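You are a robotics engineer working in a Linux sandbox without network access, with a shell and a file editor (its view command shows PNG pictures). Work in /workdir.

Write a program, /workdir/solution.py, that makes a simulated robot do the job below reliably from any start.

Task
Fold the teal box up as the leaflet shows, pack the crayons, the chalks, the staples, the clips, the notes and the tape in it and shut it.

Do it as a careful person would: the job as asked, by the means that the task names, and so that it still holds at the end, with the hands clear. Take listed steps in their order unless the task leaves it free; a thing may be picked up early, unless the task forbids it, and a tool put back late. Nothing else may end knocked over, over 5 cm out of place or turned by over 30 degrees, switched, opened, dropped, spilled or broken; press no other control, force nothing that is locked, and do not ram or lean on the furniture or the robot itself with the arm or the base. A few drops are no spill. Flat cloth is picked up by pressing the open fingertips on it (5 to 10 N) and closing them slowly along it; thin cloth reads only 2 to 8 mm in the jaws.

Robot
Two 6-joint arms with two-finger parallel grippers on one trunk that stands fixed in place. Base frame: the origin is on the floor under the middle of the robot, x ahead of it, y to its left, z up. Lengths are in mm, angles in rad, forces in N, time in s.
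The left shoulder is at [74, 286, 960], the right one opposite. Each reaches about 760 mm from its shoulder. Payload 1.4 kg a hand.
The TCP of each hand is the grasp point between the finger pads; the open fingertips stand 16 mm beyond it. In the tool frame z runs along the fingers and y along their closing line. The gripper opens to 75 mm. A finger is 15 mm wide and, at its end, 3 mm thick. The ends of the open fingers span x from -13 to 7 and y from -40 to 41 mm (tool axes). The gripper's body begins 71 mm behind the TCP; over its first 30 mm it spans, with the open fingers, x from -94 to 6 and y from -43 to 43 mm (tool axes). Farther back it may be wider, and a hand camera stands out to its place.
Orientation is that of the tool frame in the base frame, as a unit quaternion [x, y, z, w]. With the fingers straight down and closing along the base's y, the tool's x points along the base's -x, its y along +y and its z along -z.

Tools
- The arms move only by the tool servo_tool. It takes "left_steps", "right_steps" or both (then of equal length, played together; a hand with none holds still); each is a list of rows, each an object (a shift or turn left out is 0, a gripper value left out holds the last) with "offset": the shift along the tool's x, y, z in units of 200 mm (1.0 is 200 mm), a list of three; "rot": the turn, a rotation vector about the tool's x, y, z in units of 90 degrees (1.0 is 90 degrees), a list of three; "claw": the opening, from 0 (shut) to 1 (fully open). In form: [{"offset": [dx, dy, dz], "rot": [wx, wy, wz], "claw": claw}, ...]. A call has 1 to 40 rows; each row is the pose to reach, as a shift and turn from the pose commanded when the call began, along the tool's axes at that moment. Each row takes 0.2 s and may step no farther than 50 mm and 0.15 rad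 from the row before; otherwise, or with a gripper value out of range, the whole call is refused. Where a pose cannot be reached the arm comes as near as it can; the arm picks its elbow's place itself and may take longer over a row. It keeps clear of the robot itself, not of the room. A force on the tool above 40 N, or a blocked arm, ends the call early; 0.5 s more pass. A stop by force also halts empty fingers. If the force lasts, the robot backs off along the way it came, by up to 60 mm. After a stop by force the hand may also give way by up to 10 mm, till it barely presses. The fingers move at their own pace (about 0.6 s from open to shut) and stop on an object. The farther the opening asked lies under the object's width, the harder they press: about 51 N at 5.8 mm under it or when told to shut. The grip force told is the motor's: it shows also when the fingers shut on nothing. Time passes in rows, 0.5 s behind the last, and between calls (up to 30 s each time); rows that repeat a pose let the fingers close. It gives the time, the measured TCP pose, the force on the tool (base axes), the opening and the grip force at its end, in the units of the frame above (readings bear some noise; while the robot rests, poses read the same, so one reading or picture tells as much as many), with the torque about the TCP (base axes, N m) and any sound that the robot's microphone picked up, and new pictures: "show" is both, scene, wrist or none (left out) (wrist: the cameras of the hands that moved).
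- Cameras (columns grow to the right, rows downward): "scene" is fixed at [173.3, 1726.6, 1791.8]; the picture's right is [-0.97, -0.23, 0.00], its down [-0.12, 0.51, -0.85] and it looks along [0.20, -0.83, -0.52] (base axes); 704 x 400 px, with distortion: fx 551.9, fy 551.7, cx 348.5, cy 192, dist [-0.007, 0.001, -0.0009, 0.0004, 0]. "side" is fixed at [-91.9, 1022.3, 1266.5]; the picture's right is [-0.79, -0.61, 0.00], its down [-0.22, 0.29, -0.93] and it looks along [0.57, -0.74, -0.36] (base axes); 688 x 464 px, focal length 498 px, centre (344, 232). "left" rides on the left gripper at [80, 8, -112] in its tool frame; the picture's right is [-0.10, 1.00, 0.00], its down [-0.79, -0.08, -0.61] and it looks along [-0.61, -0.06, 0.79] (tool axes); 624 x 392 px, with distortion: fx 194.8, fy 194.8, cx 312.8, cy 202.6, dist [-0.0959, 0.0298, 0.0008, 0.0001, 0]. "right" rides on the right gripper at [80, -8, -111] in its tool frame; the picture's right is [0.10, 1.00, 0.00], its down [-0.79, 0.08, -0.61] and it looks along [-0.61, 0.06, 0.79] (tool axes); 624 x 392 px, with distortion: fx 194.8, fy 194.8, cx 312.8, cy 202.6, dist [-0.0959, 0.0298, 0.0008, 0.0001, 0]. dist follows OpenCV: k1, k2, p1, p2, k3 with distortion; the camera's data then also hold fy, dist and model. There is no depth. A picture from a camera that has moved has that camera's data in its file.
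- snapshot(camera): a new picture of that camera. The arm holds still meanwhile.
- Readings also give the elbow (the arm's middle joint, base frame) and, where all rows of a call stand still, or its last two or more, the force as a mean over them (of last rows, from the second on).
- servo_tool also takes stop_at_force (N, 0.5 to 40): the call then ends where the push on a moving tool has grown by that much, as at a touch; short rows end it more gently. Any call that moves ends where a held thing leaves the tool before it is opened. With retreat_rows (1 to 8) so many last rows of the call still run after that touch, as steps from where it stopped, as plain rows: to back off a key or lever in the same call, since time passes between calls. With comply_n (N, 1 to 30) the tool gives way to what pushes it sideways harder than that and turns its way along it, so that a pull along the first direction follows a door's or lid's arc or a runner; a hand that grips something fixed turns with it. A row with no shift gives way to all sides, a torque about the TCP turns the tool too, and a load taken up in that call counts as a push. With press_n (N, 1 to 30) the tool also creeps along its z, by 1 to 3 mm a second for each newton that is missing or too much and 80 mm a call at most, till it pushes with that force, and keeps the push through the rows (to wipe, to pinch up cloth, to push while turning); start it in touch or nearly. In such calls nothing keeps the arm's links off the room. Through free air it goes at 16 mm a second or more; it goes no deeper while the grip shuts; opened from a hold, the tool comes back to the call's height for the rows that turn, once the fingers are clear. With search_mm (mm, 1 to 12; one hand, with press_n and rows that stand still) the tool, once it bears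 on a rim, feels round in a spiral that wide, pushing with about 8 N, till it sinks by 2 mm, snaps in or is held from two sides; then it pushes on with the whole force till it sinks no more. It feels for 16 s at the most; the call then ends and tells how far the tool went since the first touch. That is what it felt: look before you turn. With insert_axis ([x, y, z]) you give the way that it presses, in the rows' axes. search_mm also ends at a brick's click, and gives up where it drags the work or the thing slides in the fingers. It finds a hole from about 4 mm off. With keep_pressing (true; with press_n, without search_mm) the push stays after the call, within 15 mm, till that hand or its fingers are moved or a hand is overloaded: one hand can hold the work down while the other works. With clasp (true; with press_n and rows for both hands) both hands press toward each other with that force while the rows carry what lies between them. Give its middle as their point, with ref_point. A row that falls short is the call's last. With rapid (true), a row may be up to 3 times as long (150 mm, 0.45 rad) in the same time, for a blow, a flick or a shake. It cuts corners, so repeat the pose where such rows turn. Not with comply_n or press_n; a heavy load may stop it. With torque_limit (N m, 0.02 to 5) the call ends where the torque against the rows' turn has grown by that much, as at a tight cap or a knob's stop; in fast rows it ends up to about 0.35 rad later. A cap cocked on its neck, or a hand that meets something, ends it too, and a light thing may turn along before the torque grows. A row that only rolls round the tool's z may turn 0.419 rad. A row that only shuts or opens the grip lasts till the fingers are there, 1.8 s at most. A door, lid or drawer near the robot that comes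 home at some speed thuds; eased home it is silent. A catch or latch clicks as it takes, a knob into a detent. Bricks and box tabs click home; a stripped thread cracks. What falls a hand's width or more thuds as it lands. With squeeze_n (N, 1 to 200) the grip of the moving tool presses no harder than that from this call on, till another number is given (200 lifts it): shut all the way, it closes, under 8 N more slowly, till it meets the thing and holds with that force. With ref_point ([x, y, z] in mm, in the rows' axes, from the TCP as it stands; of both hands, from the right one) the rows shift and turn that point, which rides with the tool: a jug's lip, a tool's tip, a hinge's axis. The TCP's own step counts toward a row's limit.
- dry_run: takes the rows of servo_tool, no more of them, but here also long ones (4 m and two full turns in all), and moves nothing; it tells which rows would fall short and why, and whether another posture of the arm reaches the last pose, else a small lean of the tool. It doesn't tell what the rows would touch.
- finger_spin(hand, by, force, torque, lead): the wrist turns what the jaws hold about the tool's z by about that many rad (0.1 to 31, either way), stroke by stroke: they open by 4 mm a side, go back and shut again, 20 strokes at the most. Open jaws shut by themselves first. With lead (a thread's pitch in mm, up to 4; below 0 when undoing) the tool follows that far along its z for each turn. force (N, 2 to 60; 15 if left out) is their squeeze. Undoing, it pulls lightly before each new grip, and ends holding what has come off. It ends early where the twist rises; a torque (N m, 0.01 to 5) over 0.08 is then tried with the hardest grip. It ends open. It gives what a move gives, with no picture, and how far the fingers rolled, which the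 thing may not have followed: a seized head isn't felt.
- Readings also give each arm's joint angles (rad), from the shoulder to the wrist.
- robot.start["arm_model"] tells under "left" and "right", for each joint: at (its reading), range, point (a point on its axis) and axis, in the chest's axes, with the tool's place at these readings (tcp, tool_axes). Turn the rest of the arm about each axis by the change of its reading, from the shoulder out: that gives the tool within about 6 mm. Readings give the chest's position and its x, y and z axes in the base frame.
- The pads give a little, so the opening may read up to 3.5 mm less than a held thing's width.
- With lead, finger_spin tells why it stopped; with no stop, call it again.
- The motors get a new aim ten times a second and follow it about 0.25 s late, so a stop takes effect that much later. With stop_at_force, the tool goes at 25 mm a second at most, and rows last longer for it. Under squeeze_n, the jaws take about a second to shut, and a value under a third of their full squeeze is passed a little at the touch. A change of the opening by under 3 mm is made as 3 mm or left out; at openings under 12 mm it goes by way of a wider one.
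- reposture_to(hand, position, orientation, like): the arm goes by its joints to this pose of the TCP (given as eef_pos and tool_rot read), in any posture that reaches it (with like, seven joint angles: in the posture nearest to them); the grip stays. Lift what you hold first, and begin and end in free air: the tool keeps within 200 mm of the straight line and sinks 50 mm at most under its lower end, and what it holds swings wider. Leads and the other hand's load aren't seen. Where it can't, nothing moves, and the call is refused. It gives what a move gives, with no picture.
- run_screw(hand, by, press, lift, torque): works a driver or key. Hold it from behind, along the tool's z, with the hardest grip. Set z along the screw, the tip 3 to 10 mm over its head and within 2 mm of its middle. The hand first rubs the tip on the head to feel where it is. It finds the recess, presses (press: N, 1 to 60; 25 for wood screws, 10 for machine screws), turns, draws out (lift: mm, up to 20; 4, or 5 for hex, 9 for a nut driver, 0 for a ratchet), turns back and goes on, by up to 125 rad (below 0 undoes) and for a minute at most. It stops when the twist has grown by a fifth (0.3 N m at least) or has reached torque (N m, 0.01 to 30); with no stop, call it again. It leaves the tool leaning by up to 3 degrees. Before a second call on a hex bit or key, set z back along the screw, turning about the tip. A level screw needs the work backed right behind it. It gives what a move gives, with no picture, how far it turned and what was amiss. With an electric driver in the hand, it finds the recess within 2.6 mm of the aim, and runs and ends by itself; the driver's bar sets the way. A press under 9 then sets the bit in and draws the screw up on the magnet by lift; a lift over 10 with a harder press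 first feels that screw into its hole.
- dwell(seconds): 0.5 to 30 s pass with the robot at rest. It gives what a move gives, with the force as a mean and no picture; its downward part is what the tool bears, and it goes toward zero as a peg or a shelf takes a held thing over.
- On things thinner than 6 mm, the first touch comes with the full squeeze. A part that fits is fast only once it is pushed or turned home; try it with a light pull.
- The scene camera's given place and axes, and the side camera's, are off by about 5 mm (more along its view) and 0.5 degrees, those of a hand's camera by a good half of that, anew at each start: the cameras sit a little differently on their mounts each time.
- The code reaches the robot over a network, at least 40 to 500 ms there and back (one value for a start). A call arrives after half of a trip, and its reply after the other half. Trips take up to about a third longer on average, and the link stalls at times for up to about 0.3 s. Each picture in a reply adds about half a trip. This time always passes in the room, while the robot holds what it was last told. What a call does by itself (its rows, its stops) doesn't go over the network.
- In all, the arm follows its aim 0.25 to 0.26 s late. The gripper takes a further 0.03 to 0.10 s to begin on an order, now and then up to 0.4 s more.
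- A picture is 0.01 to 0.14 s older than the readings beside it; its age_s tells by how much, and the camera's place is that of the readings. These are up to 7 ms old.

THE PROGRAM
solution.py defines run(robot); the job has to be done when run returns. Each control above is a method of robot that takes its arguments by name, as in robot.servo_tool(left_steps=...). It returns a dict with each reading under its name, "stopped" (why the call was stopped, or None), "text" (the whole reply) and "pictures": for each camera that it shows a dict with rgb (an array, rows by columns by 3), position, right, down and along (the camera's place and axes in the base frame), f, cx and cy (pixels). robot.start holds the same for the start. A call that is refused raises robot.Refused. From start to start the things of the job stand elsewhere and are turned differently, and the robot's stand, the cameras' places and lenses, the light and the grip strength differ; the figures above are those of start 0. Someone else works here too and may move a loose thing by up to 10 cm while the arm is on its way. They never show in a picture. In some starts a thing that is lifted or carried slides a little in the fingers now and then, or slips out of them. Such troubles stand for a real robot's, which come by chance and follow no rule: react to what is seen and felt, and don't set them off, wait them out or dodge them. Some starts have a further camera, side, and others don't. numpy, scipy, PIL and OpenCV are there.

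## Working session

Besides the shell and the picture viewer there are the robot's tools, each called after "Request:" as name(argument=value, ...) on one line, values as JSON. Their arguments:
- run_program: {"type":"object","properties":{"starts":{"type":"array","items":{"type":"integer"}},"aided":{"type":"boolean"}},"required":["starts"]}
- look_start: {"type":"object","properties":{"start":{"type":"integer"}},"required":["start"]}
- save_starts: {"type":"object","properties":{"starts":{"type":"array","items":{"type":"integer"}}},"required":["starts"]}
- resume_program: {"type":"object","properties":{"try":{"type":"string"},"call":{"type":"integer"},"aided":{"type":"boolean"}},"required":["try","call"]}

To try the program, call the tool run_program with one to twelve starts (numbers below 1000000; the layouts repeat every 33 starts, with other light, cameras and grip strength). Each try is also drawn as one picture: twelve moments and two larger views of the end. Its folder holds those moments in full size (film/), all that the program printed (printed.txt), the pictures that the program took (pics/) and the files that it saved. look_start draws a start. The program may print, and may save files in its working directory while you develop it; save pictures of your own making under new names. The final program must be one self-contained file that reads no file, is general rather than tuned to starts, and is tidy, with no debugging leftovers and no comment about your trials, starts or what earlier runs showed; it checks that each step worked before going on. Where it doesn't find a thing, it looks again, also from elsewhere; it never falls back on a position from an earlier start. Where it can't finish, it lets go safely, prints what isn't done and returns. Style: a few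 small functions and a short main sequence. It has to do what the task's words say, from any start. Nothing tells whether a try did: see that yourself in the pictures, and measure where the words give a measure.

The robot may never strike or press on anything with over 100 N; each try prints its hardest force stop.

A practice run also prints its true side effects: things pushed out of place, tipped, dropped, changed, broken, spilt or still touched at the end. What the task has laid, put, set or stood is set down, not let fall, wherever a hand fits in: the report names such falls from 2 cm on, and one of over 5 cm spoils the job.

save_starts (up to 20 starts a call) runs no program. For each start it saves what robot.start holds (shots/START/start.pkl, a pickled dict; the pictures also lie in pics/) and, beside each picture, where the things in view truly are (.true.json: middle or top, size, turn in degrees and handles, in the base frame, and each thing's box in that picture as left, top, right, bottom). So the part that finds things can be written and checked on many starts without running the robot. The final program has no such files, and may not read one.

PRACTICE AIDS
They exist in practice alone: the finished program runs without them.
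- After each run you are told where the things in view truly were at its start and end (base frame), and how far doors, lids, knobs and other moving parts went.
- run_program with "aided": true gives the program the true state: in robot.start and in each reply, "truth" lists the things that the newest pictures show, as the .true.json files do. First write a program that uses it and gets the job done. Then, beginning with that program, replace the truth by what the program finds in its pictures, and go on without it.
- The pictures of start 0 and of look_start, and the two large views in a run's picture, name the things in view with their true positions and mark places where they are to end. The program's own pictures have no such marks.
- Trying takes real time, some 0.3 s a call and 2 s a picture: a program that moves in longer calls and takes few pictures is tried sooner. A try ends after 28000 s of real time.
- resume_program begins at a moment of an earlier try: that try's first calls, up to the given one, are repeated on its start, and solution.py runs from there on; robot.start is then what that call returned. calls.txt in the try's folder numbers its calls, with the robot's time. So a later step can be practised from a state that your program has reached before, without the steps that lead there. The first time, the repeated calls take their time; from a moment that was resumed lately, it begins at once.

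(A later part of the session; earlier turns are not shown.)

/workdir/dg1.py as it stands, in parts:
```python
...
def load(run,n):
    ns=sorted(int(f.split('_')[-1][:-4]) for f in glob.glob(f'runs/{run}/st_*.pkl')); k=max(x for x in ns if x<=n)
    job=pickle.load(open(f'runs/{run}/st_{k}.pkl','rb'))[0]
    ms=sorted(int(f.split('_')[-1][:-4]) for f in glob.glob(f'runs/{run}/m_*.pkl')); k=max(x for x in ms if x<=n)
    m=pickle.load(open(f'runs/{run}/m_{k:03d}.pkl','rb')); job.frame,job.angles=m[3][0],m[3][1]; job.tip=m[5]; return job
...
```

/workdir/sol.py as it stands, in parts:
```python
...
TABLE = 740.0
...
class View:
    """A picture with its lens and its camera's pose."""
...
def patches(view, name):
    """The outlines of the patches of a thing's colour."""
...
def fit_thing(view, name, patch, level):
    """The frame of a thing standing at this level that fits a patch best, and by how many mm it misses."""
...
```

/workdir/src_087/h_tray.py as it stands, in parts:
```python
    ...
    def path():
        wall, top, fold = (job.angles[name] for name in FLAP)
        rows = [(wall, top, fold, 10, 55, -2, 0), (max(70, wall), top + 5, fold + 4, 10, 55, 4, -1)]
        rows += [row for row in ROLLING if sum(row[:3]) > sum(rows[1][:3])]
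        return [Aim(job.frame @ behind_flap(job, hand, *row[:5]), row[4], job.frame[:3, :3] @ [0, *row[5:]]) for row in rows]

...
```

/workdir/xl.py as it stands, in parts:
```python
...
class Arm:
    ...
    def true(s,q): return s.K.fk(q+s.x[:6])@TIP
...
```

```bash
cd /workdir; cat src/j_lid.py src/k_main.py src/z_dev.py; cat dbg.py; cat mockall.py; cat sm.py; cat rl.py; cat lg.py
```

```text
# ---------------------------------------------------------------- the lid

# One hand is hooked over the lid's hinge: its leading fingertip lies on the lid, the other behind the back wall.
AJAR, HOOK_LEAN, LID_HINGE = 67, 33, np.array([0, 74, 46.3])
# The angles of the back wall and the lid, the fingertip's reach from the lid's hinge, and its push forward and down.
RISING = [(60, 4, 82, 2, -0.3), (75, 6, 68, 3.2, 2), (88, 8, 54, 4.4, 4), (90, 15, 52, 5.5, 4)]


def on_lid(job, hand, wall, lid, reach, forward=0, down=0):
    """The aim at which the hook touches the lid at these angles; while the lid leans back, the finger meets its edge."""
    hand = turn(X, 0.85 * max(lid - AJAR, 0)) @ hand
    span, frame = hand[:3, 1] * np.sign(hand[1, 1]), job.panel('lid', {'back wall': wall, 'lid': lid})
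    slope = max(np.arctan2(-hand[:3, 2] @ frame[:3, 2], -hand[:3, 2] @ frame[:3, 1]) + 0.2, 0)
    tip = apply(frame, [0, 253 - (134 - reach) * np.cos(slope), (reach - 134) * np.sin(slope)])
    gap = min((reach * cos_sin(max(lid, AJAR))[1] + 5) / span[1], JAWS) * np.interp(wall, (45, 75), (0, 1))
    return Aim(shift(*tip + span * gap / 2) @ hand, gap, (0, -forward, -down))


def lid_path(job, hand):
    """The aims that bring the back wall up and start the lid on its way over."""
    wall, lid = job.angles['back wall'], job.angles['lid']
    rows = [(row[0], max(row[1], lid), *row[2:]) for row in RISING if row[0] > wall + 10 or row[0] == 90]
    reach = np.interp(wall + lid, (60, 90), (82, 52))
    return [on_lid(job, hand, *row) for row in [(wall - 8, lid, reach), (wall + 8, lid + 1, reach, 0.5, -0.5), *rows]]


def felt_lid(job, arm):
    """The lid's angle and the hook's reach, going by where the leading fingertip is."""
    _, y, z = min((apply(job.local(arm), side * Y * arm.opening / 2) - LID_HINGE for side in (1, -1)), key=lambda tip: tip[1])
    return heading([z, -y]) + 1.5, np.hypot(y, z)


def at_front(jaws, y, z, back=0, down=0, gap=45):
    """The aim with the upper fingertip at a point before the box, the lower one 17 mm farther out."""
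    up = jaws[:3, 1] * np.sign(jaws[2, 1])
    return Aim(shift(*[0, y, z] - up * gap / 2) @ pose(jaws[:3, :3]), gap, (0, back, -down))


def lid_ways(job):
    """Hooks for one hand; the other first holds the front wall in its jaws and then pushes the tuck."""
    hands = [turn(Y, tilt) @ pointing((0, 0, 0), -90, HOOK_LEAN, roll) for tilt in (-15, 0, 15) for roll in (-90, 90)]
    poses = np.array([[on_lid(job, hand, *row).pose for row in ((25, 0, 82), (75, 6, 68), (90, 90, 52), (90, AJAR, 52))]
                      for hand in hands])
    fronts = [[at_front(pointing((0, 0, 0), 90, lean, roll) @ turn(Y, tilt), y, z, gap=gap).pose
               for y, z, lean, gap in ((-71, 48, 58, 15), (-105, 95, 68, 45), (-59, 56, 68, 45))]
              for tilt in (-20, -10, 0, 10, 20) for roll in (-90, 90)]
    return Ways(hands, poses, 60 * abs(poses[:, 0, 0, 2]) ** 2, floor_points([-60, 50]), 12, held=np.array(fronts),
                walls=job.raised(FLAP, {'back wall': 90, 'lid': 55})[::2])


def lower_lid(job, arm, hand, grip):
    """Bring the lid over till it is nearly ajar while the other hand holds the front wall; gives the hook's aims."""
    def hook(lid, forward, down):
        return job.placed([on_lid(job, hand, 90, lid, reach, forward, down)])

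    holder = job.other(arm)
    hover(job, holder, grip, 15)
    press(job, holder, grip, 15, 14)
    leaving = job.aims([grip, shift(0, -8, 5) @ grip, shift(0, -40, 8) @ grip])
    job.move(holder, [Aim(None, None, job.frame[:3, :3] @ [0, 6, -15])], step=3)
    job.travel(arm, job.frame @ lid_path(job, hand)[0].pose @ shift(0, 0, -60), 0)
    measure(job, arm, job.picture(arm))
    job.move(arm, job.placed(lid_path(job, hand)), step=10)
    lid, reach = max(job.angles['lid'], 15), 52
    for down in (6.5, 9, 11):
        trace(job, arm, f'hook {np.round(felt_lid(job, arm))}')
        if felt_lid(job, arm)[1] > 60:
            job.move(arm, hook(lid, 5.5, down), step=5)
    reach = np.clip(felt_lid(job, arm)[1], 44, 64)
    force = (310 if lid < 30 else 150) / reach
    job.move(arm, [hook(angle, *np.multiply(force, cos_sin(angle)))[0] for angle in np.linspace(lid + 8, AJAR - 6, 5)], step=8)
    trace(job, arm, f'hook {np.round(felt_lid(job, arm))} {(arm.tip() - arm.goal)[:3, 3] @ job.frame[:3, :3]}')
    job.move(holder, leaving, step=15)
    return hook


def see_tuck(job, arm):
    """Find the tuck's edge against the dark inside: the box's frame as this arm sees it, and the lid's angle or None."""
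    view, angles = job.picture(arm), {**job.angles, 'back wall': 90, 'lid': AJAR}
    frame = fit_box(view, job.frame, angles, {}, (16, 8, 4), job.local(arm)[:3, 3], 1, ['lid'])[0]

    def contrast(lid):
        tuck = inv(view.pose) @ frame @ job.panel('tuck', {'back wall': 90, 'lid': lid})
        pixels, normals = view.outline(apply(tuck, [(x, 294, 0) for x in range(-80, 81, 5)]), tuck[:3, 0], tuck[:3, 1])
        inner, outer = (sample(view.tint, pixels + step * normals) for step in (-2.5, 2.5))
        return np.average((inner - outer) / (abs(inner) + abs(outer) + 5), weights=sample(view.clear, pixels, 0) + 0.01)

    lid = max(range(45, 78), key=contrast)
    trace(job, arm, f'edge {lid} {contrast(lid):.2f} {(inv(job.frame) @ frame)[:3, 3]}')
    return frame, lid if contrast(lid) > 0.35 else None


def push_tuck(job, arm, hook, jaws, frame, lid):
    """Bend the tuck in with the other hand's upper fingertip and lower it behind the front wall; tells whether it is in."""
    def both(fronts, *hooked):
        aims = [Aim(frame @ local, gap, frame[:3, :3] @ push) for local, gap, push in (at_front(jaws, *row) for row in fronts)]
        job.play({pusher: pusher.line(aims, 3), **({arm: arm.line(hook(*hooked), 2.5)} if hooked else {})})
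        trace(job, pusher, f'tuck {(pusher.tip() - pusher.goal)[:3, 3] @ frame[:3, :3]} {np.round(felt_lid(job, arm))}')
        return (pusher.tip() - pusher.goal)[:3, 3] @ frame[:3, :3]

    pusher, felt = job.other(arm), felt_lid(job, arm)[0]
    _, y, z = apply(job.panel('tuck', {'back wall': 90, 'lid': lid}), [0, 283, 0])
    height = min(z - 6, 73)
    both([(y - 10, z + 1), (y, z, 2, 0.5)])
    both([((y - 58) / 2, (z + height) / 2, 6, 1), (-58, height, 11, 1)], felt + max(AJAR - lid, 0), 7, 4.5)
    lag = both([(-58, 60, 11, 3)], felt + 75 - lid, 8, 8)
    inside = lag[1] > -9 and lag[2] < 9
    if inside:
        both([(-60, 56, 9, 1)], felt + 80 - lid, 7, 11)
    both([(-63, 57, 3), (-82, 62)], *((felt + 82 - lid, 4, 11) if inside else (felt + AJAR - lid, 2, 3)))
    return inside


def tuck_in(job, arm, hook, jaws):
    """Set the lid just ajar by eye and push the tuck in; tells whether that worked."""
    pusher, aimed = job.other(arm), AJAR - 6
    for _ in range(6):
        job.move(pusher, job.placed([at_front(jaws, -105, 95)]), step=15)
        frame, lid = see_tuck(job, pusher)
        lid = lid or felt_lid(job, arm)[0]
        if 60 <= lid <= 71 and push_tuck(job, arm, hook, jaws, frame, lid):
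            return True
        aimed = aimed + AJAR - 1 - lid if not 60 <= lid <= 71 else AJAR - 8
        job.move(arm, hook(aimed, 2.4, 4.4), step=4)
    return False


def close_once(job):
    """Lower the lid and tuck it in; then press it home and keep it so while its creases settle."""
    arm, hand, (grip, jaws, _) = choose_pair(job, lid_ways(job))
    hook = lower_lid(job, arm, hand, grip)
    inside = tuck_in(job, arm, hook, jaws)
    job.move(job.other(arm), job.placed([at_front(jaws, -115, 80), at_front(jaws, -125, 130)]), step=15)
    if inside:
        job.move(arm, hook(88, 3, 22) + hook(94, 3, 22) * 4, step=3)
        job.wait(20)
        trace(job, arm, 'home')
    job.move(arm, [Aim(), Aim(shift(0, 0, 8) @ arm.goal), Aim(shift(0, 25, 160) @ arm.goal)], step=10)


def press_lid(job):
    """Press a lid whose tuck is in down on its front part, and keep it so while its creases settle."""
    spots = np.array([pointing([0, -40, 48], yaw, pitch) for yaw in range(0, 360, 30) for pitch in (5, 20)])
    arm, spot = choose(job, Ways(spots, spots[:, None], 60 * (1 + spots[:, 2, 2]), floor_points([-60, 50]), down=14))
    hover(job, arm, spot, 0, 110)
    job.move(arm, job.aims([shift(0, 0, 40) @ spot]) + job.aims([shift(0, 0, 12) @ spot], down=3), step=5)
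    press(job, arm, spot, 0, 14)
    job.wait(30)
    lift_off(job, arm)


def shut_lid(job):
    """Shut the lid, and see that it stays down."""
    for _ in range(5):
        if job.angles['lid'] + job.angles['back wall'] > 150:
            attempt(job, press_lid, job)
        else:
            arrange(job, [lid_ways(job)], 35)
            attempt(job, close_once, job)
        job.wait(10)
        tuck = min(job.angles['tuck'], 70) - 4
        review(job, [{'lid': lid, 'back wall': wall, 'tuck': tuck} for lid in range(6, 61, 6) for wall in range(30, 73, 6)]
               + [{'lid': lid, 'back wall': 88, 'tuck': 90} for lid in (74, 80, 86, 92)])
        if job.angles['lid'] + job.angles['back wall'] > 172:
            return
    raise Failed('the lid would not stay shut')
# ---------------------------------------------------------------- the job

def get_bearings(job):
    """Find the blank, learn the arms' errors on it, map the table and find the things to pack."""
    find_blank(job)
    require(any(calibrate(job, reach) for reach in (620, 560, 500)), 'the box could not be measured')
    views = survey(job)
    map_table(job, views)
    job.things = {name: locate(views, name, BOARD) for name in THINGS}
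    for name in THINGS:
        if job.things[name] is None:
            seek(job, name)
    job.board = np.mean([frame[:3, 3] for frame in job.things.values()], 0)


def fold_sides(job):
    """Raise the side that is easier to reach, as a handle for moving the box, and crease both till they stand."""
    for index in range(4):
        sides = sorted(SIDES, key=lambda name: costs(job, crease_ways(job, name), job.frame[None]).min())
        if any(job.angles[name] > 50 for name in SIDES) or crease(job, sides[index % 2], 51, tries=4):
            break
    for name in sorted(SIDES, key=job.angles.get, reverse=True):
        crease(job, name, 51)
        crease(job, name, 92, tries=3)
        require(job.angles[name] > 82, f'the {name} would not stand')


def fold_front(job):
    for name in ('left front ear', 'right front ear'):
        fold_ear(job, name)
    raise_wall(job, 'front wall', 70, [roll_ways(job)])


def fold_back(job):
    for name in ('left back ear', 'right back ear'):
        fold_ear(job, name)
    for name, wanted, later in (('left wing', 91, ['right wing', 'tuck']), ('right wing', 91, ['tuck']), ('tuck', 62, [])):
        crease(job, name, 51, later)
        crease(job, name, wanted, later, 4)
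        require(job.angles[name] > wanted - 7, f'the {name} would not fold')
    raise_wall(job, 'back wall', 76)


def pack_all(job):
    """Pack the things, the easiest first, with the box where the lid can be shut too."""
    steps = [lid_ways(job)] + [ways for ways in (pack_ways(job, name) for name in job.things) if ways.penalties.min() < AWKWARD]
    arrange(job, steps, 40, len(steps))
    while job.things:
        pack(job, min(job.things, key=lambda name: max(costs(job, pack_ways(job, name), job.frame[None]).min(), 20)))


def persist(job, step):
    """Do a step, taking it up again where a move was cut short."""
    for _ in range(4):
        try:
            return step(job)
        except (Stopped, job.robot.Refused):
            recover(job)
    raise Failed('the arms were stopped again and again')


def run(robot):
    job = Job(robot)
    steps = {'finding the box and the things': get_bearings, 'folding the sides': fold_sides,
             'raising the front': fold_front, 'locking the front wall': lock_wall,
             'folding the back and the flaps of the lid': fold_back, 'packing': pack_all, 'shutting the lid': shut_lid}
    try:
        for title in list(steps):
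            persist(job, steps[title])
            del steps[title]
        print('The box is folded, packed and shut.')
    except Failed as trouble:
        print(f'Given up, as {trouble}. Not done: {"; ".join(steps)}.')
        recover(job)
    for arm in job.arms:
        with contextlib.suppress(Stopped):
            park(job, arm)
def trace(*args):
    pass


def mark(*args):
    pass
from sol import *
import sol
np.set_printoptions(precision=1,suppress=True,linewidth=200)
def overlay(v,frame,angles,sc=1.5,text=''):
    im=np.ascontiguousarray(cv2.resize(np.clip(v.rgb*1.5*(.7+.3*v.clear[...,None]),0,255).astype(np.uint8),None,fx=sc,fy=sc,interpolation=cv2.INTER_CUBIC)[:,:,::-1])
    for u in visible_rim(v,inv(v.pose)@frame@panel_frames(angles))[2]: cv2.circle(im,tuple(np.int32(((u+.5)*sc-.5)*8)),8,(0,0,255),-1,cv2.LINE_AA,3)
    cv2.putText(im,text,(5,20),0,.7,(0,255,255),2); return im
import pickle,time,sys
LIMIT=[1e18]
class Proxy:
    """counts calls, keeps truth"""
    def __init__(s,rb,n=0,T=None): s.rb=rb; s.start=rb.start; s.Refused=rb.Refused; s.n=n; s.T=T or {}; s.fresh={}; s.note(rb.start)
    def note(s,r):
        s.r=r
        if r.get('truth'): s.fresh={t['name'].replace('teal box ',''):t for t in r['truth']}; s.T.update(s.fresh)
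    def __getattr__(s,f):
        def call(**k):
            if time.time()>LIMIT[0]: raise TimeoutError
            r=getattr(s.rb,f)(**k); s.n+=1; s.note(r)
            ex=[l for l in r['text'].split('\n') if l and not l.startswith(('left_','right_','chest','time_s','left joints','right joints','stops so far'))]
            if f=='servo_tool' and (ex or r['stopped']): print('  !',s.n,[e[:150] for e in ex])
            return r
        return call
    def ang(s):
        b=s.fresh.get('teal box'); sh=lambda k:''.join(w[0] for w in k.split()) if ' ' in k else k
        return ' '.join(f"{sh(k)}:{t['now']:.0f}" for k,t in s.fresh.items() if abs(t.get('now',0))>=1)+(f" box {b['centre'][0]:.0f},{b['centre'][1]:.0f},{b['centre'][2]:.0f} {b['yaw']:.0f} t{b['tilt']:.0f}" if b else '')
View.__getstate__=lambda s:{k:v for k,v in s.__dict__.items() if k in('pose','focal','centre','dist','clear')}
Job.__getstate__=lambda s:{k:v for k,v in s.__dict__.items() if k!='robot'}
SH=lambda k:''.join(w[0] for w in k.split()) if ' ' in k else k
_fit=sol.fit_box; LAST={}
def fit_box_(*a,**k):
    r=_fit(*a,**k); LAST[id(r[0])]=r; return r
sol.fit_box=fit_box_
_measure=sol.measure
def measure_(job,arm,view,*a,**k):
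    before=job.frame; LAST.clear(); res=_measure(job,arm,view,*a,**k); ok=res is not None; rb=job.robot; r=LAST.get(id(job.frame)) or list(LAST.values())[-1]
    p=arm.tip()[:3,3]; d=apply(job.frame@inv(before),p)-p
    if VERB[0] or not ok: print(f"{rb.n} see{arm.name[0]} {'ok' if ok else 'BAD'} {r[3]:.2f}/{np.divide(*Coverage(view,r[0],r[1]).mismatch(r[1])):.2f} d{d}",*[f'{SH(k)}:{v:.0f}' for k,v in r[1].items() if abs(v)>2],'|',rb.ang())
    cv2.imwrite(f'k_{rb.n:03d}_{arm.name}.jpg',overlay(view,r[0],r[1],1,f'{rb.n} see')); pickle.dump((view.pose,np.packbits(view.clear),before,r,dict(rb.T),arm.tip()),open(f'm_{rb.n:03d}.pkl','wb'))
    return res
sol.measure=measure=measure_; VERB=[1]
def keep(rb,cam,tag):
    r=rb.snapshot(camera=cam); im=np.ascontiguousarray(np.clip(r['pictures'][cam]['rgb'][:,:,::-1]*1.5,0,255).astype(np.uint8)); cv2.putText(im,f'{rb.n} {tag}',(5,20),0,.7,(0,255,255),2); cv2.imwrite(f'k_{rb.n:03d}_{cam}.jpg',im)
def trace(job,arm,tag,cam=None):
    if job is None or arm is None: return print('  ',tag)
    rb=job.robot
    if tag.startswith(('choose','arrange')): return print('  ',arm.name,tag)
    if TRACE[0]: keep(rb,cam or arm.name,tag)
    print(rb.n,tag,arm.name[0],job.local(arm)[:3,3],'F',arm.force@job.frame[:3,:3],'o',arm.opening,rb.ang() if TRACE[0] else '')
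sol.trace=trace; TRACE=[1]
def mark(job,tag=''):
    rb=job.robot; pickle.dump((job,rb.n,rb.T),open(f'st_{rb.n}.pkl','wb')); print(f'== {rb.n} {tag}')
sol.mark=mark
def begin(robot,src=None):
    if not src: return Job(Proxy(robot))
    job,n,T=pickle.load(open(f'/workdir/runs/{src[0]}/st_{src[1]}.pkl','rb')); job.robot=Proxy(robot,n,T)
    if getattr(job,'airspace',None) is None: stub_map(job,283,(545,-195,40),(700,330))
    job.__dict__.setdefault('things',{}); job.__dict__.setdefault('packed',[])
    if type(robot).__name__=='Mock': robot.sync(job)
    return job

def lag(job,arm,tag=''):
    arm.note(job.robot.dwell(seconds=0.5)); a,b=arm.tip(),arm.tip(arm.joints); print(job.robot.n,'lag',tag,arm.name,(a-b)[:3,3],np.degrees(rotvec(a[:3,:3]@b[:3,:3].T)))

def stub_map(job,edge,board,leaf):
    g=np.dstack([*np.mgrid[:250,:350]*4+MAP_CORNER[:,None,None],np.zeros((250,350))])
    q=apply(inv(on_table(*board)),g); bad=(abs(q[...,0])<105)&(abs(q[...,1])<130)|(g[...,0]>leaf[0])&(g[...,1]>leaf[1])
    job.edge=edge; job.clearing=cv2.distanceTransform(np.uint8(~bad),cv2.DIST_L2,5)*4
    job.airspace=cv2.distanceTransform(np.uint8(~((g[...,0]>leaf[0])&(g[...,1]>leaf[1]))),cv2.DIST_L2,5)*4

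def full(robot,src=None,steps=None,minutes=999):
    """whole job with a log file; prints a short summary"""
    import builtins,traceback,io
    LIMIT[0]=time.time()+60*minutes; out=sys.stdout; sys.stdout=log=open('log.txt','w',buffering=1); notes=[]; t0=time.time()
    def wrapstep(name):
        f=getattr(sol,name)
        def g(job,*a,**k):
            n=job.robot.n; print(f'#### {n} {name}',*[x for x in a if isinstance(x,str)]); r=f(job,*a,**k)
            if name in TOP: notes.append(f'{name[:9]}:{job.robot.n}'); mark(job,name)
            return r
        setattr(sol,name,g)
    TOP=('get_bearings','fold_sides','fold_front','lock_wall','fold_back','pack_all','shut_lid')
    for name in TOP+('crease','fold_ear','raise_wall','pack','recover','seek','roll_flap','lower_lid'): wrapstep(name)
    try:
        if src or steps:
            job=begin(robot,src); job.__dict__.setdefault('clicks',0)
            for st in steps: sol.persist(job,getattr(sol,st) if isinstance(st,str) else st)
        else: sol.run(Proxy(robot))
    except Exception: traceback.print_exc(file=log)
    sys.stdout=out; log.close(); L=open('log.txt').read().split('\n')
    print(*notes,f'{time.time()-t0:.0f}s stops',sum('stopped in' in l for l in L),'BAD',sum(' BAD ' in l for l in L)); print(L[-2][:200])
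"""planner check on layouts with the kinematic mock"""
from mock import *
import mock,io,contextlib,os
fast()
def prep(n):
    m=Mock(n); job=begin(m); job.frame=m.B; T=dv.truth(n)
    job.things={k:shift(*T[k]['centre'][:2],BOARD)@turn(Z,T[k]['yaw']) for k in THINGS if k in T}
    job.board=np.mean([f[:3,3] for f in job.things.values()],0); o=T.get('order board') or {'centre':np.mean([T[k]['centre'] for k in THINGS if k in T],0),'yaw':T['crayons']['yaw']}; v=View(m.start['pictures']['scene'])
    try: e=EDGES[n]
    except: map_table(job,[v]); e=job.edge
    stub_map(job,e,(*o['centre'][:2],o['yaw']),(e+345,380))
    return m,job
EDGES={4:188,9:340,14:145,28:285,30:330,29:288,3:305,1:250}
if __name__=='__main__':
  os.makedirs('/tmp/m',exist_ok=True); os.chdir('/tmp/m')
  for n in map(int,sys.argv[1:]):
    m,job=prep(n); T0=time.process_time(); out=[f'{n} e{job.edge:.0f} {place_of(job.frame).round()}']
    def tr(j,a,tag,*k):
        if tag.startswith('choose hold'): 
            w=tag.split(); out.append(f'{a.name[0].upper()}{w[-2]}({w[-1]})')
        elif tag=='drawn': out.append('drawn')
        elif tag.startswith('choose way'): pass
        elif tag.startswith('choose'): out.append(a.name[0]+tag.split()[1])
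        elif tag.startswith('arrange'): out.append('>'+','.join(tag.split('[')[1].replace(']','').replace('.','').split())+'='+','.join(tag.split('[')[2].split(']')[0].replace('.','').split())+'x'*tag.split('hops')[1].count('),')+f'@{time.process_time()-T0:.0f}')
    sol.trace=tr; sol.is_shut=lambda *a:True
    rk=sol.rock_in
    def rock(j,*a): j.clicks=2; rk(j,*a); j.robot.rb.width=2.5
    sol.rock_in=rock
    for st in (fold_sides,fold_front,lock_wall,fold_back,pack_all,shut_lid):
        pickle.dump(job,open(f'/tmp/m/job_{n}_{st.__name__}.pkl','wb')); out.append('|'); m.width=8.7 if st is lock_wall else 2.5; t0=time.process_time()
        try: st(job)
        except Exception as e:
            import traceback; out.append(traceback.format_exc()[-600:]); break
    sol.rock_in=rk
    print(*out,'rows',m.rows,flush=True)
"""sm.py RUN : one line per step: tries and true angle after each"""
import sys,re,glob
SH={'left side':'ls','right side':'rs','left front ear':'lfe','right front ear':'rfe','left back ear':'lbe','right back ear':'rbe','left wing':'llw','right wing':'rlw','tuck':'lf','front wall':'fw','back wall':'bw'}
for d in sorted(glob.glob(f'runs/{sys.argv[1]}_start*')):
    out=[];cur=None;act=None;stops=0;last=None
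    for l in open(d+'/log.txt'):
        m=re.match(r'#### \d+ (crease|fold_ear|raise_wall) (.*)',l)
        if m and SH[m[2]]!=cur: cur=SH[m[2]]; out.append(' '+cur+':')
        elif re.match(r'#### \d+ (roll_flap|pack |lower_lid|seek|recover)',l): w=l.split(); out.append(' '+(w[3][:2] if w[2]=='pack' else {'roll_flap':'ROLL','lower_lid':'LID','seek':'SEEK','recover':'!R'}[w[2]])); cur=cur if w[2]=='recover' else None
        m=re.match(r'\d+ (pry|fold|flat|ear|tip|edge|drawn|nudged) ',l)
        if m:
            if m[1]=='edge': out.append('e'+l.split()[2])
            elif m[1] in('drawn','nudged'): out.append('N')
            else: act=m[1][0] if m[1]!='flat' else 'F'
        if ' see' in l and '|' in l and cur:
            t=re.search(r'\b'+cur+r':(-?\d+)',l.split('|')[1]); last=t[1] if t else '0'
        if l.startswith('== ') and act: out.append(f'{act}{last},'); act=None
        if 'passed its limit' in l: out.append('!F')
        if 'blocked' in l: out.append('!B')
        if 'out of reach' in l: out.append('!O')
        if ' BAD ' in l: out.append('?')
        if l.startswith(('Given','The box','Traceback')): out.append(' '+l[:60].strip())
    print(d.split('start')[1],''.join(out))
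import sys,re
for s in sys.argv[1:]:
    print('==',s); f=0; row=[]
    for l in open(f'runs/{s}/log.txt'):
        if re.match(r'#### \d+ lock_wall',l): f=1
        if re.match(r'#### \d+ fold_back',l): break
        if not f: continue
        m=re.match(r'(\d+) (roll|rocked|top) [lr] \[(.*?)\] F \[(.*?)\] o (\S+) (.*)',l)
        if l.startswith('####') and row: print(' | '.join(row)); row=[]
        if 'click' in l: row.append('CLICK')
        if m:
            p=[float(x) for x in m[3].split()];F=[float(x) for x in m[4].split()];A=dict(x.split(':') for x in m[6].split() if ':' in x)
            row.append(f"{m[2][:3] if m[2]!='roll' else ''}{p[1]:.0f},{p[2]:.0f} F{F[1]:.0f},{F[2]:.0f} {A.get('fw','-')}/{A.get('wt',0)}/{A.get('iw',0)} e{max(int(A.get('lfe',0)),int(A.get('rfe',0)))} s{min(int(A.get('ls',99)),int(A.get('rs',99)))}")
    print(' | '.join(row))
"""lg.py RUN from to : compact view of a log"""
import sys,re,glob
f=glob.glob(f'/workdir/runs/{sys.argv[1]}/log.txt')[0]; a=int(sys.argv[2]) if len(sys.argv)>2 else 0; b=int(sys.argv[3]) if len(sys.argv)>3 else 9999; n=0; full=len(sys.argv)>4
for l in open(f):
    l=l.rstrip(); m=re.match(r'(?:== |#### |  ! )?(\d+) ',l)
    if m: n=int(m[1])
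    if not a<=n<=b or l.startswith('== '): continue
    if ' see' in l and ' ok ' in l and not full:
        d=[float(x) for x in re.search(r'd\[(.*?)\]',l)[1].split()]
        est,tr=l.split(']')[1].split('|'); E=dict(x.split(':') for x in est.split()); T=dict(x.split(':') for x in tr.replace('llw','lw').replace('rlw','rw').replace('lf:','tuck:').split() if ':' in x)
        off=[f'{k}:{E.get(k,0)}/{v}' for k,v in T.items() if abs(float(E.get(k,0))-float(v))>5]
        l=f"{l.split(' d[')[0]} d{round(sum(x*x for x in d)**.5)} {' '.join(off)}"
    l=re.sub(r'\b\w+:(89|90|91)\b ?','',l) if not full else l
    l=l.replace('the force on the tool passed its limit at','F').replace('(the readings are from after the stop); the commanded pose is now the mea','')
    print(re.sub(r' +',' ',l)[:170])
```

```bash
cd /workdir; python3 sm.py 093; grep -n "pack clips" -A14 runs/093_start34/log.txt | cut -c1-200; tail -22 runs/093_start33/log.txt | cut -c1-220; ls runs/093_start34 | head -5; ls runs/093_start34/pics | tail -5; cat mont.py; cat mock.py
```

```text
12  ls:p25,f65,F93, rs:p24,f54,F87,F97, lfe:e77, rfe:e80, fw:t32, ROLL ROLL ROLL ROLL ROLL ROLL ROLL ROLL Given up, as the front wall would not lock. Not done: lockin !R
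20  ls:p22,f63,F91,F98, rs:p22,f60,F89,F97, lfe:e81, rfe:e81, fw:t32, ROLL ROLL ROLL lbe:e0, rbe:e80, llw:p24,!F !Rf66,F103, rlw:p23,f62,F103, lf:p24,f33,f66, bw:t22,t17,t14,t29, cr? cl no ch st? ta LIDe69e71e71 The box is folded, packed and shut.
26  rs:p23,f62,F91,F98, ls:p23,f65,F94, lfe:e79, rfe:e78, fw:t34, ROLL lbe:e78, rbe:e0, llw:p24,f66,F103, rlw:p24,f59,F103, lf:p25,f61,f73, bw:t10,t17,t26, cr cl Given up, as the clips could not be packed. Not done: packin !R
28  rs:p0,p0,p3,p3,p5,p24,f42,f67,F94, ls:p22,f64,F94, lfe:e75, rfe:e81, fw:t33, ROLL ROLL ROLL lbe:e0, rbe:e80, llw:p23,f63,F103, rlw:p24,f58,F103, lf:p24,f58,f71, bw:t27, cr cl no st ta? chN LID?e71 The box is folded, packed and shut.
31  rs:p22,f63,F90,F97, ls:p23,f65,F89,F97, lfe:e79, rfe:e81, fw:t19, ROLL ROLL ROLL ROLL ROLL ROLL ROLL ROLL Given up, as the front wall would not lock. Not done: lockin !R
33  ls:p4,!F !Rp26,f64,F89,F97, rs:!F !Rp0,p23,f64,!F !RF91,F97, lfe:e77, rfe:e80, fw:t32, ROLL ROLL ROLL ROLL ROLL!F !R ROLL!F !R ROLL lbe:e78, rbe:e81, llw:p23,!F !Rf65,F103, rlw:p24,!F !Rf62,F103, lf:p25,f62,f69, bw:t6,t13,t19,t28, cr cl no ch st ta LIDe67????????? Given up, as the box was lost from sight. Not done: shutting !R
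34  ls:p23,f65,F90,F98, rs:p23,f66,F94, lfe:e76, rfe:e80, fw:t30, ROLL ROLL ROLL ROLL ROLL ROLL lbe:e0, rbe:e80, llw:p24,f66,F103, rlw:p24,!F !Rf64,F103, lf:p25,f59,f67, bw:t28, cr cl !R ch st ta no LIDe65????????? Given up, as the box was lost from sight. Not done: shutting !R
37  ls:!O !R!O !R!O !R!O !R rs:!F !Rp0,p24,f65,F90,F97, ls:p23,f65,F82,F96, lfe:e77, rfe:e81, fw:t34, ROLL ROLL lbe:e81, rbe:e82, llw:p25,f68,F103, rlw:p25,f66,F104, lf:p26,f66, bw:t29, cr cl no ch st ta LIDe73e67 The box is folded, packed and shut.
42  ls:p23,f63,F89,F97, rs:p22,f66,F90,F97, lfe:e79,e86, rfe:e83, fw:t33, ROLL ROLL ROLL lbe:e84, rbe:e0, llw:p0,f63,F103, rlw:p24,f68,F0, lf:p24,f62,f73, bw:t22,t30, ta ch crN cl st!F !RN noNN LIDe67e52e52e52e51e51? LIDe68 The box is folded, packed and shut.
47  ls:!O !R?!O !R?!O !R?!O !R? rs:p0,p0,p22,?f63,F90,F97, ls:p22,f56,F89,F97, lfe:?e79, rfe:?e74, fw:!O !Rt31, ROLL ROLL ROLL? lbe:e80, rbe:e0, llw:p23,f0,F103, rlw:?p23,f62,F103, lf:p24,f55,f68, bw:t19,t10,t26, cr cl no ch st ta LIDe54e55e55e54e55e54????? LIDe65e67????? LIDe66????????? Given up, as the box was lost from sight. Not done: shutting !R
50  ls:p23,f65,F93, rs:p23,f59,F88,F97, lfe:e75, rfe:e80, fw:t31, ROLL ROLL!B !R ROLL lbe:e79, rbe:e0, llw:p23,f61,F103, rlw:p0,p23,f60,F103, lf:p23,f37,f70, bw:t17,t12,t11,t26, cl no st ta cr chN SEEK SEEK SEEK SEEK SEEK SEEK SEEK Given up, as the chalks could not be packed. Not done: packi !R
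63  ls:p23,f65,F92,F97, rs:p6,p6,p26,f64,F92,F98, lfe:e78, rfe:e83, fw:t34, ROLL ROLL lbe:e0, rbe:e81, llw:p0,p2,p24,f62,F103, rlw:p4,p0,f62,F103, lf:p23,f35,f69, bw:t3,t5,t6,t6, Given up, as the back wall would not rise. Not done: folding !R
420:#### 863 pack clips
421-   left choose 1
422-   locate clips 0.4 [497.  12.  98.] [0.4]
423-869 touch [-1.8  1.6  3.6] l [ 192.8 -137.2   17.8] F [-0.2 -0.1  8.9] o 61.2 rfe:90 rs:89 fw:89 wt:84 iw:94 rbe:82 lfe:90 box 307,163,741 -3 t0
424-  ! 872 ['stopped in row 4 (left hand): the held thing left the tool; the commanded pose is now the measured one']
425-#### 872 recover
426-== 883 
427-#### 883 pack chalks
428-   left choose 4
429-   locate chalks 1.4 [407.  -4.  97.] [1.4]
430-889 touch [-2.9  0.9  3.1] l [ 102.9 -158.7   16.8] F [-4.3  2.9  9.4] o 67.8 rfe:90 fw:89 wt:84 iw:94 rs:89 lfe:90 rbe:82 box 307,163,741 -3 t0
431-894 seel ok 0.84/0.01 d[ 0.1 -0.2  0.1] fw:90 wt:90 iw:90 bw:25 tuck:66 rs:90 rfe:90 rbe:82 rw:104 ls:90 lfe:90 lbe:82 lw:104 | ls:89 lbe:82 lfe:90 wt:84 iw:94 fw:89 bw:26 llw:103 box 307,163,741 
432-898 set [-3.   0.7  1.8] l [-63.    7.9  27. ] F [-1.4  1.1 14.8] o 43.5 ls:89 lbe:82 lfe:90 iw:94 wt:84 bw:26 fw:89 rbe:82 box 307,163,741 -3 t0
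433-== 902 
434-#### 902 pack staples
1180 hook [20. 52.] l [-1.9 82.6 77.7] F [0.2 3.5 2.9] o 61.8 wt:82 fw:89 iw:97 lid:21 bw:91 lfe:90 rfe:90 lbe:90 box 326,65,741 1 t0
1181 hook [20. 52.] l [-1.9 82.6 77.7] F [0.2 3.5 2.9] o 61.8 wt:82 fw:89 iw:97 lid:21 bw:91 lfe:90 rfe:90 lbe:90 box 326,65,741 1 t0
1182 hook [20. 52.] l [-1.9 82.6 77.7] F [0.2 3.5 2.9] o 61.8 wt:82 fw:89 iw:97 lid:21 bw:91 lfe:90 rfe:90 lbe:90 box 326,65,741 1 t0
1184 hook [66. 52.] [ 0.3 -2.5 -3.9] l [ 0.3 53.1 51.8] F [-0.4  1.2  3.4] o 61.8 wt:82 fw:89 iw:97 bw:91 lid:63 lf:69 lfe:90 rfe:90 box 326,65,741 1 t0
1189 edge 67 0.74 [ 7.  -4.1 -1.9] r [  -0.8 -114.5   72.3] F [ 1.5  1.1 -1.1] o 44.4 bw:90 lid:64 lf:69 wt:82 fw:89 iw:97 lbe:90 rbe:90 box 326,65,741 1 t0
1191 tuck [-0.6  2.  -0.8] [66. 52.] r [ 11.2 -83.1  60.4] F [-0.9  0.   1. ] o 44.4 wt:82 lf:69 bw:90 lid:64 fw:89 iw:97 lbe:90 rfe:90 box 326,65,741 1 t0
1193 tuck [1.  3.  0.7] [69. 57.] r [ 11.7 -67.   51.4] F [-1.  -8.8  1.3] o 44.7 wt:82 lf:107 fw:90 iw:97 bw:90 lid:66 rfe:90 lbe:90 box 325,60,741 1 t0
1195 tuck [ -0.3   3.9 -10.4] [77. 58.] r [ 10.6 -66.4  27.2] F [ 0.5 -6.5 -0.4] o 44.4 wt:82 fw:89 iw:97 lf:116 bw:90 lid:74 rfe:90 lfe:90 box 325,60,741 1 t0
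1197 tuck [ 0.8  3.5 -9.4] [82. 58.] r [ 11.8 -68.7  24.2] F [-0.3 -3.3 -0.4] o 44.1 wt:82 fw:89 iw:97 lf:120 bw:91 lid:78 rfe:90 lfe:90 box 325,60,741 1 t0
1199 tuck [-1.2 -0.7 -1.6] [91. 55.] r [ 11.5 -94.9  38.3] F [ 0.8  1.4 -1.5] o 44.4 bw:87 wt:82 fw:89 iw:97 lf:88 lid:92 lbe:89 lfe:90 box 325,60,741 1 t0
1203 home l [ 1.1 43.4 35.8] F [-1.6  4.7 19.2] o 57.6 bw:90 lid:92 lbe:90 rbe:90 wt:82 llw:103 rlw:102 ls:90 box 326,58,741 1 t0
1209 seer BAD 0.95/0.02 d[0. 0. 0.] fw:90 wt:90 iw:90 bw:89 lid:92 tuck:90 rs:90 rfe:90 rbe:82 rw:104 ls:90 lfe:90 lbe:84 lw:105 | llw:103 lid:94 ls:90 lbe:89 wt:82 lfe:90 bw:87 iw:97 box 326,58,741 1 t0
1212 seer BAD 0.00/0.51 d[0. 0. 0.] fw:90 wt:90 iw:90 bw:30 lid:54 tuck:63 rs:90 rfe:90 rbe:83 rw:104 ls:90 lfe:90 lbe:84 lw:105 | lbe:89 llw:103 lid:94 bw:87 ls:90 wt:82 lfe:90 rbe:89 box 326,58,741 1 t0
1215 seer BAD 0.93/0.03 d[0. 0. 0.] fw:90 wt:90 iw:90 bw:88 lid:92 tuck:90 rs:90 rfe:90 rbe:83 rw:104 ls:90 lfe:90 lbe:84 lw:105 | llw:103 lid:94 ls:90 lbe:89 wt:82 lfe:90 bw:87 iw:97 box 326,58,741 1 t0
1218 seer BAD 0.00/0.34 d[0. 0. 0.] fw:90 wt:90 iw:90 bw:30 lid:54 tuck:24 rs:90 rfe:90 rbe:83 rw:104 ls:90 lfe:90 lbe:84 lw:105 | lbe:89 llw:103 lid:94 bw:87 ls:90 wt:82 lfe:90 rbe:89 box 326,58,741 1 t0
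1221 seer BAD 0.15/0.58 d[0. 0. 0.] fw:90 wt:90 iw:90 bw:30 lid:54 tuck:68 rs:90 rfe:90 rbe:84 rw:104 ls:90 lfe:90 lbe:84 lw:105 | lid:94 wt:82 bw:87 iw:97 lf:85 llw:103 fw:89 lbe:89 box 326,58,741 1 t0
1224 seer BAD 0.00/0.25 d[0. 0. 0.] fw:90 wt:90 iw:90 bw:30 lid:54 tuck:20 rs:90 rfe:90 rbe:83 rw:104 ls:90 lfe:90 lbe:84 lw:105 | lbe:89 llw:103 lid:94 bw:87 ls:90 wt:82 lfe:90 rbe:89 box 326,58,741 1 t0
1227 seer BAD 0.41/0.37 d[0. 0. 0.] fw:90 wt:90 iw:90 bw:30 lid:54 tuck:68 rs:90 rfe:90 rbe:82 rw:104 ls:90 lfe:90 lbe:84 lw:105 | llw:103 lid:94 ls:90 lbe:89 wt:82 lfe:90 bw:87 iw:97 box 326,58,741 1 t0
1230 seer BAD 0.16/0.57 d[0. 0. 0.] fw:90 wt:90 iw:90 bw:30 lid:54 tuck:68 rs:90 rfe:90 rbe:84 rw:104 ls:90 lfe:90 lbe:84 lw:105 | lid:94 wt:82 bw:87 iw:97 lf:85 llw:103 fw:89 lbe:89 box 326,58,741 1 t0
1233 seer BAD 0.15/0.57 d[0. 0. 0.] fw:90 wt:90 iw:90 bw:30 lid:54 tuck:68 rs:90 rfe:90 rbe:84 rw:104 ls:90 lfe:90 lbe:84 lw:105 | lid:94 wt:82 bw:87 iw:97 lf:85 llw:103 fw:89 lbe:89 box 326,58,741 1 t0
Given up, as the box was lost from sight. Not done: shutting the lid.
#### 1233 recover
calls.txt
film
film.png
k_003_left.jpg
k_006_left.jpg
990_left.png
993_left.json
993_left.png
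996_left.json
996_left.png
import sys,glob,cv2,numpy as np
d=(glob.glob('/workdir/runs/'+sys.argv[1])+sorted(glob.glob('/workdir/runs/'+sys.argv[1]+'*'))[-1:])[0]; pat=sys.argv[2] if len(sys.argv)>2 else 'k_*'; n=int(sys.argv[3]) if len(sys.argv)>3 else 3; sc=float(sys.argv[4]) if len(sys.argv)>4 else 1
fs=sorted(sum((glob.glob(d+'/'+p+'.[pj][np]g') for p in pat.split(',')),[])); ims=[cv2.resize(cv2.imread(f),(int(624*sc),int(392*sc)),interpolation=cv2.INTER_AREA if sc<1 else cv2.INTER_CUBIC) for f in fs]
while len(ims)%n: ims.append(ims[0]*0)
cv2.imwrite('/workdir/v/a.png',np.vstack([np.hstack(ims[i:i+n]) for i in range(0,len(ims),n)])); print(d,len(fs))
"""kinematic stand-in for smoke tests"""
from dbg import *
import dv,copy
class Mock:
    class Refused(Exception): pass
    def __init__(s,n,state=None):
        s.start=pickle.load(open(f'/workdir/shots/{n}/start.pkl','rb')); s.A={h:Arm(s.start,h) for h in ('left','right')}
        b=dv.truth(n)['teal box']; s.B=on_table(*b['centre'][:2],b['yaw']); s.ang={k:0 for k in NAMES}; s.start['truth']=list(dv.truth(n).values()); s.rows=0; s.rays=None
    def reply(s,pics={}):
        r={'text':'','stopped':None,'pictures':pics}
        for h,a in s.A.items():
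            r.update({h+'_joint angles':np.insert(a.read,2,0),h+'_opening':a.opening,h+'_wrist_force':[0,0,0],h+'_torque':[0,0,0],h+'_gripper_force':0,h+'_eef_pos':a.command[:3,3],h+'_tool_rot':Rotation.from_matrix(a.command[:3,:3]).as_quat()})
        return r
    def servo_tool(s,left_steps=None,right_steps=None,**k):
        for h,R in (('left',left_steps),('right',right_steps)):
            if not R: continue
            a=s.A[h]; assert len(R)<=40; P=a.command; s.rows+=len(R)
            for r in R:
                T=a.command@pose(rot(np.array(r['rot'])*np.pi/2),np.array(r['offset'])*200); d,g=apart(P,T); assert d<=50 and g<=8.59,(d,g); assert 0<=r['claw']<=1; P=T; q=a.solve((P@shift(0,0,16))[None])[0][0]; a.read=np.clip(a.read,q-STICTION,q+STICTION)
            a.command=P; a.opening=max(R[-1]['claw']*75,getattr(s,'width',2.5))
        return s.reply()
    def sync(s,job):
        s.job=job; s.B=job.frame; s.ang=dict(job.angles); s.A={a.name:copy.deepcopy(a) for a in job.arms}
    def reposture_to(s,**k): return s.reply()
    def dwell(s,seconds): return s.reply()
    def snapshot(s,camera):
        p=dict(s.start['pictures'][camera])
        if camera in s.A:
            a=s.A[camera]; T=a.tip()@a.mount; p.update(position=T[:3,3],right=T[:3,0],down=T[:3,1],along=T[:3,2])
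        v=View(p); H,W=v.teal.shape; px=np.mgrid[:H:2,:W:2].reshape(2,-1).T[:,::-1]
        d,t=cast(inv(v.pose)@s.B@panel_frames(s.ang),v.rays(px)); im=np.where(t[:,None],[25,85,85],np.where(d[:,None]<1e8,[60,45,30],110)).reshape(H//2,W//2,3)
        p['rgb']=cv2.resize(im.astype(np.uint8),(W,H),interpolation=cv2.INTER_NEAREST); return {'text':'','stopped':None,'pictures':{camera:p}}
def oracle(job,arm,guesses=({},),patient=True):
    job.travel(arm,viewpoint(job,arm,guesses,[]))
    if 'lid' in guesses[0]: job.angles.update({'lid':90,'back wall':88,'tuck':90})
    for k in list(guesses[0])[:1]:
        if k=='lid': break
        a=job.angles[k]; job.angles[k]=78 if 'ear' in k else 45 if k in('back wall','lid') else 32 if k=='front wall' else 22 if a<8 else 65 if a<50 else 94
        if 'side' in k and job.angles[k]>80:
            for e in ('front','back'): job.angles[k.split()[0]+f' {e} ear']=-44
def fast():
    import dbg
    sol.measure=dbg.measure=lambda *a,**k:np.zeros(1); sol.examine=oracle; TRACE[0]=0; sol.Rig.picture=lambda s,a:None; sol.mark=dbg.mark=lambda *a:None
    sol.see_tuck=lambda j,a:(j.frame,66); sol.is_packed=lambda *a:True; sol.sight=lambda j,a,n,g:[j.travel(a,j.things[n]@shift(0,0,60)@g,75),setattr(j.robot.rb,'width',THINGS[n].size[1]-1)]; put=sol.put; sol.put=lambda j,*a:[put(j,*a),setattr(j.robot.rb,'width',2.5)]
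if __name__=='__main__':
    fast()
    import solution,os; os.makedirs('/tmp/m',exist_ok=True); os.chdir('/tmp/m'); m=Mock(int(sys.argv[1])); solution.run(m); print('rows',m.rows)
```

```bash
cd /workdir; ls runs/093_start34/pics | grep -E '^8[6-9]' | tr '\n' ' '; python3 - <<'E'
import json,cv2,numpy as np,glob
from sol import *
fs=sorted(glob.glob('runs/093_start34/pics/8[678]*_left.png'))
print(fs)
ims=[]
for f in fs[-2:]:
    p=json.load(open(f[:-3]+'json')); im=cv2.imread(f); p['rgb']=im[:,:,::-1]
    v=View(p); im=np.clip(im*1.5,0,255).astype(np.uint8)
    for h in patches(v,'clips'): cv2.polylines(im,[np.int32(h)],True,(0,255,255),1)
    ims.append(im)
cv2.imwrite('v/a.png',np.hstack(ims))
E
python3 -c "
import json;print([ (t['name'],t.get('size')) for t in json.load(open('/workdir/shots/1/pics/000_scene.true.json'))['things']][:40])" 2>&1 | cut -c1-1500 || true; ls shots/1/pics
```

```text
864_left.json 864_left.png 869_left.json 869_left.png 872_left.json 872_left.png 875_left.json 875_left.png 882_left.json 882_left.png 885_left.json 885_left.png 890_left.json 890_left.png 895_left.json 895_left.png 898_left.json 898_left.png ['runs/093_start34/pics/864_left.png', 'runs/093_start34/pics/869_left.png', 'runs/093_start34/pics/872_left.png', 'runs/093_start34/pics/875_left.png', 'runs/093_start34/pics/882_left.png', 'runs/093_start34/pics/885_left.png']
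[('teal box', [213.0, 148.0, 3.0]), ('crayons', [75.0, 48.0, 18.0]), ('teal box inside', [186.0, 111.0]), ('chalks', [75.0, 44.0, 18.0]), ('staples', [62.0, 34.0, 17.0]), ('clips', [56.0, 38.0, 18.0]), ('notes', [50.0, 50.0, 18.0]), ('tape', [44.0, 42.0, 18.0]), ('yellow t-shirt', None), ('teal box inner wall', None), ('teal box wall top', None), ('teal box front wall', None), ('teal box right front ear', None), ('teal box left front ear', None), ('teal box right side', None), ('teal box left side', None)]
000_left.json
000_left.png
000_left.true.json
000_right.json
000_right.png
000_right.true.json
000_scene.json
000_scene.png
000_scene.true.json
000_side.json
000_side.png
000_side.true.json
```

View /workdir/v/a.png

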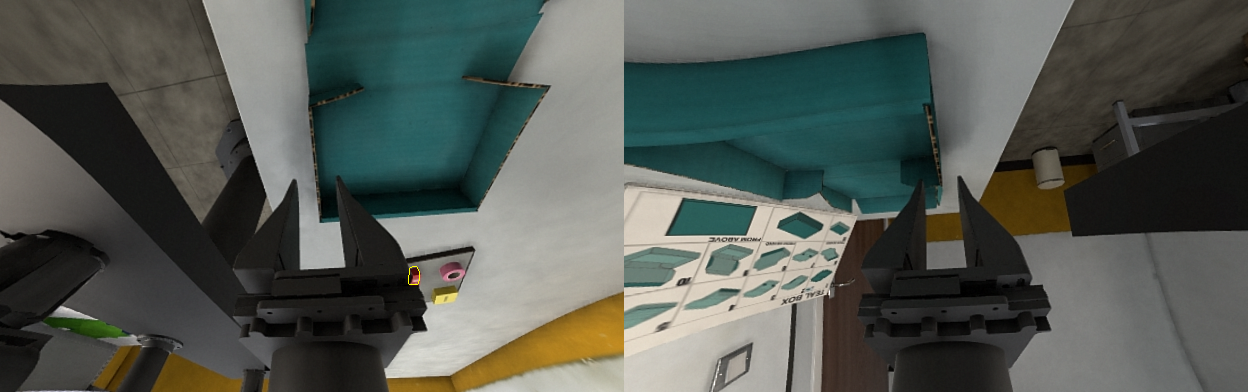

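```bash
cd /workdir; sed -n '860,885p' runs/093_start34/calls.txt | cut -c1-120; ls runs/093_start34/pics/*.png | wc -l; python3 - <<'E'
import re,glob,os
L=[l for l in open('/workdir/runs/093_start34/calls.txt') if 'snapshot' in l]
P=sorted(glob.glob('/workdir/runs/093_start34/pics/*.png'),key=lambda f:int(os.path.basename(f).split('_')[0]))
print(len(L),len(P),P[:6])
E
```

```text
860 1968.5 s servo_tool
861 1972.3 s servo_tool
862 1973.5 s dwell
863 1973.7 s snapshot
864 1979.2 s servo_tool
865 1980.4 s dwell
866 1980.7 s snapshot
867 1982.9 s servo_tool
868 1986.1 s servo_tool
869 1986.3 s snapshot
870 1991.1 s servo_tool
871 1992.7 s servo_tool
872 1994.7 s servo_tool
873 1996.0 s servo_tool
874 1997.4 s servo_tool
875 1998.8 s servo_tool
876 1999.7 s reposture_to
877 2000.6 s reposture_to
878 2004.2 s servo_tool
879 2005.7 s dwell
880 2005.9 s snapshot
881 2009.0 s servo_tool
882 2010.2 s dwell
883 2010.5 s snapshot
884 2014.1 s servo_tool
885 2015.3 s dwell
270
266 270 ['/workdir/runs/093_start34/pics/000_scene.png', '/workdir/runs/093_start34/pics/000_left.png', '/workdir/runs/093_start34/pics/000_right.png', '/workdir/runs/093_start34/pics/000_side.png', '/workdir/runs/093_start34/pics/004_left.png', '/workdir/runs/093_start34/pics/008_left.png']
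```

```bash
cd /workdir; cat > pic.py <<'E'
import glob,os,json,cv2
def pic(run,call):
    L=[int(l.split()[0]) for l in open(f'/workdir/runs/{run}/calls.txt') if 'snapshot' in l]
    P=sorted(glob.glob(f'/workdir/runs/{run}/pics/*.png'),key=lambda f:int(os.path.basename(f).split('_')[0])); P=[f for f in P if not os.path.basename(f).startswith('000')]
    f=P[L.index(call)]; p=json.load(open(f[:-3]+'json')); p['rgb']=cv2.imread(f)[:,:,::-1]; return p
E
python3 - <<'E'
from sol import *
from pic import pic
ims=[]
for c in (880,883):
    p=pic('093_start34',c); v=View(p); im=np.ascontiguousarray(np.clip(p['rgb'][:,:,::-1]*1.5,0,255).astype(np.uint8))
    for h in patches(v,'clips'): cv2.polylines(im,[np.int32(h)],True,(0,255,255),1); print(c,fit_thing(v,'clips',h,TABLE+3)[0])
    ims.append(im)
cv2.imwrite('v/a.png',np.hstack(ims))
E
```

```text
880 26.717447623946335
880 1.6249987675603137
883 22.201153888762832
883 13.645397315669912
```

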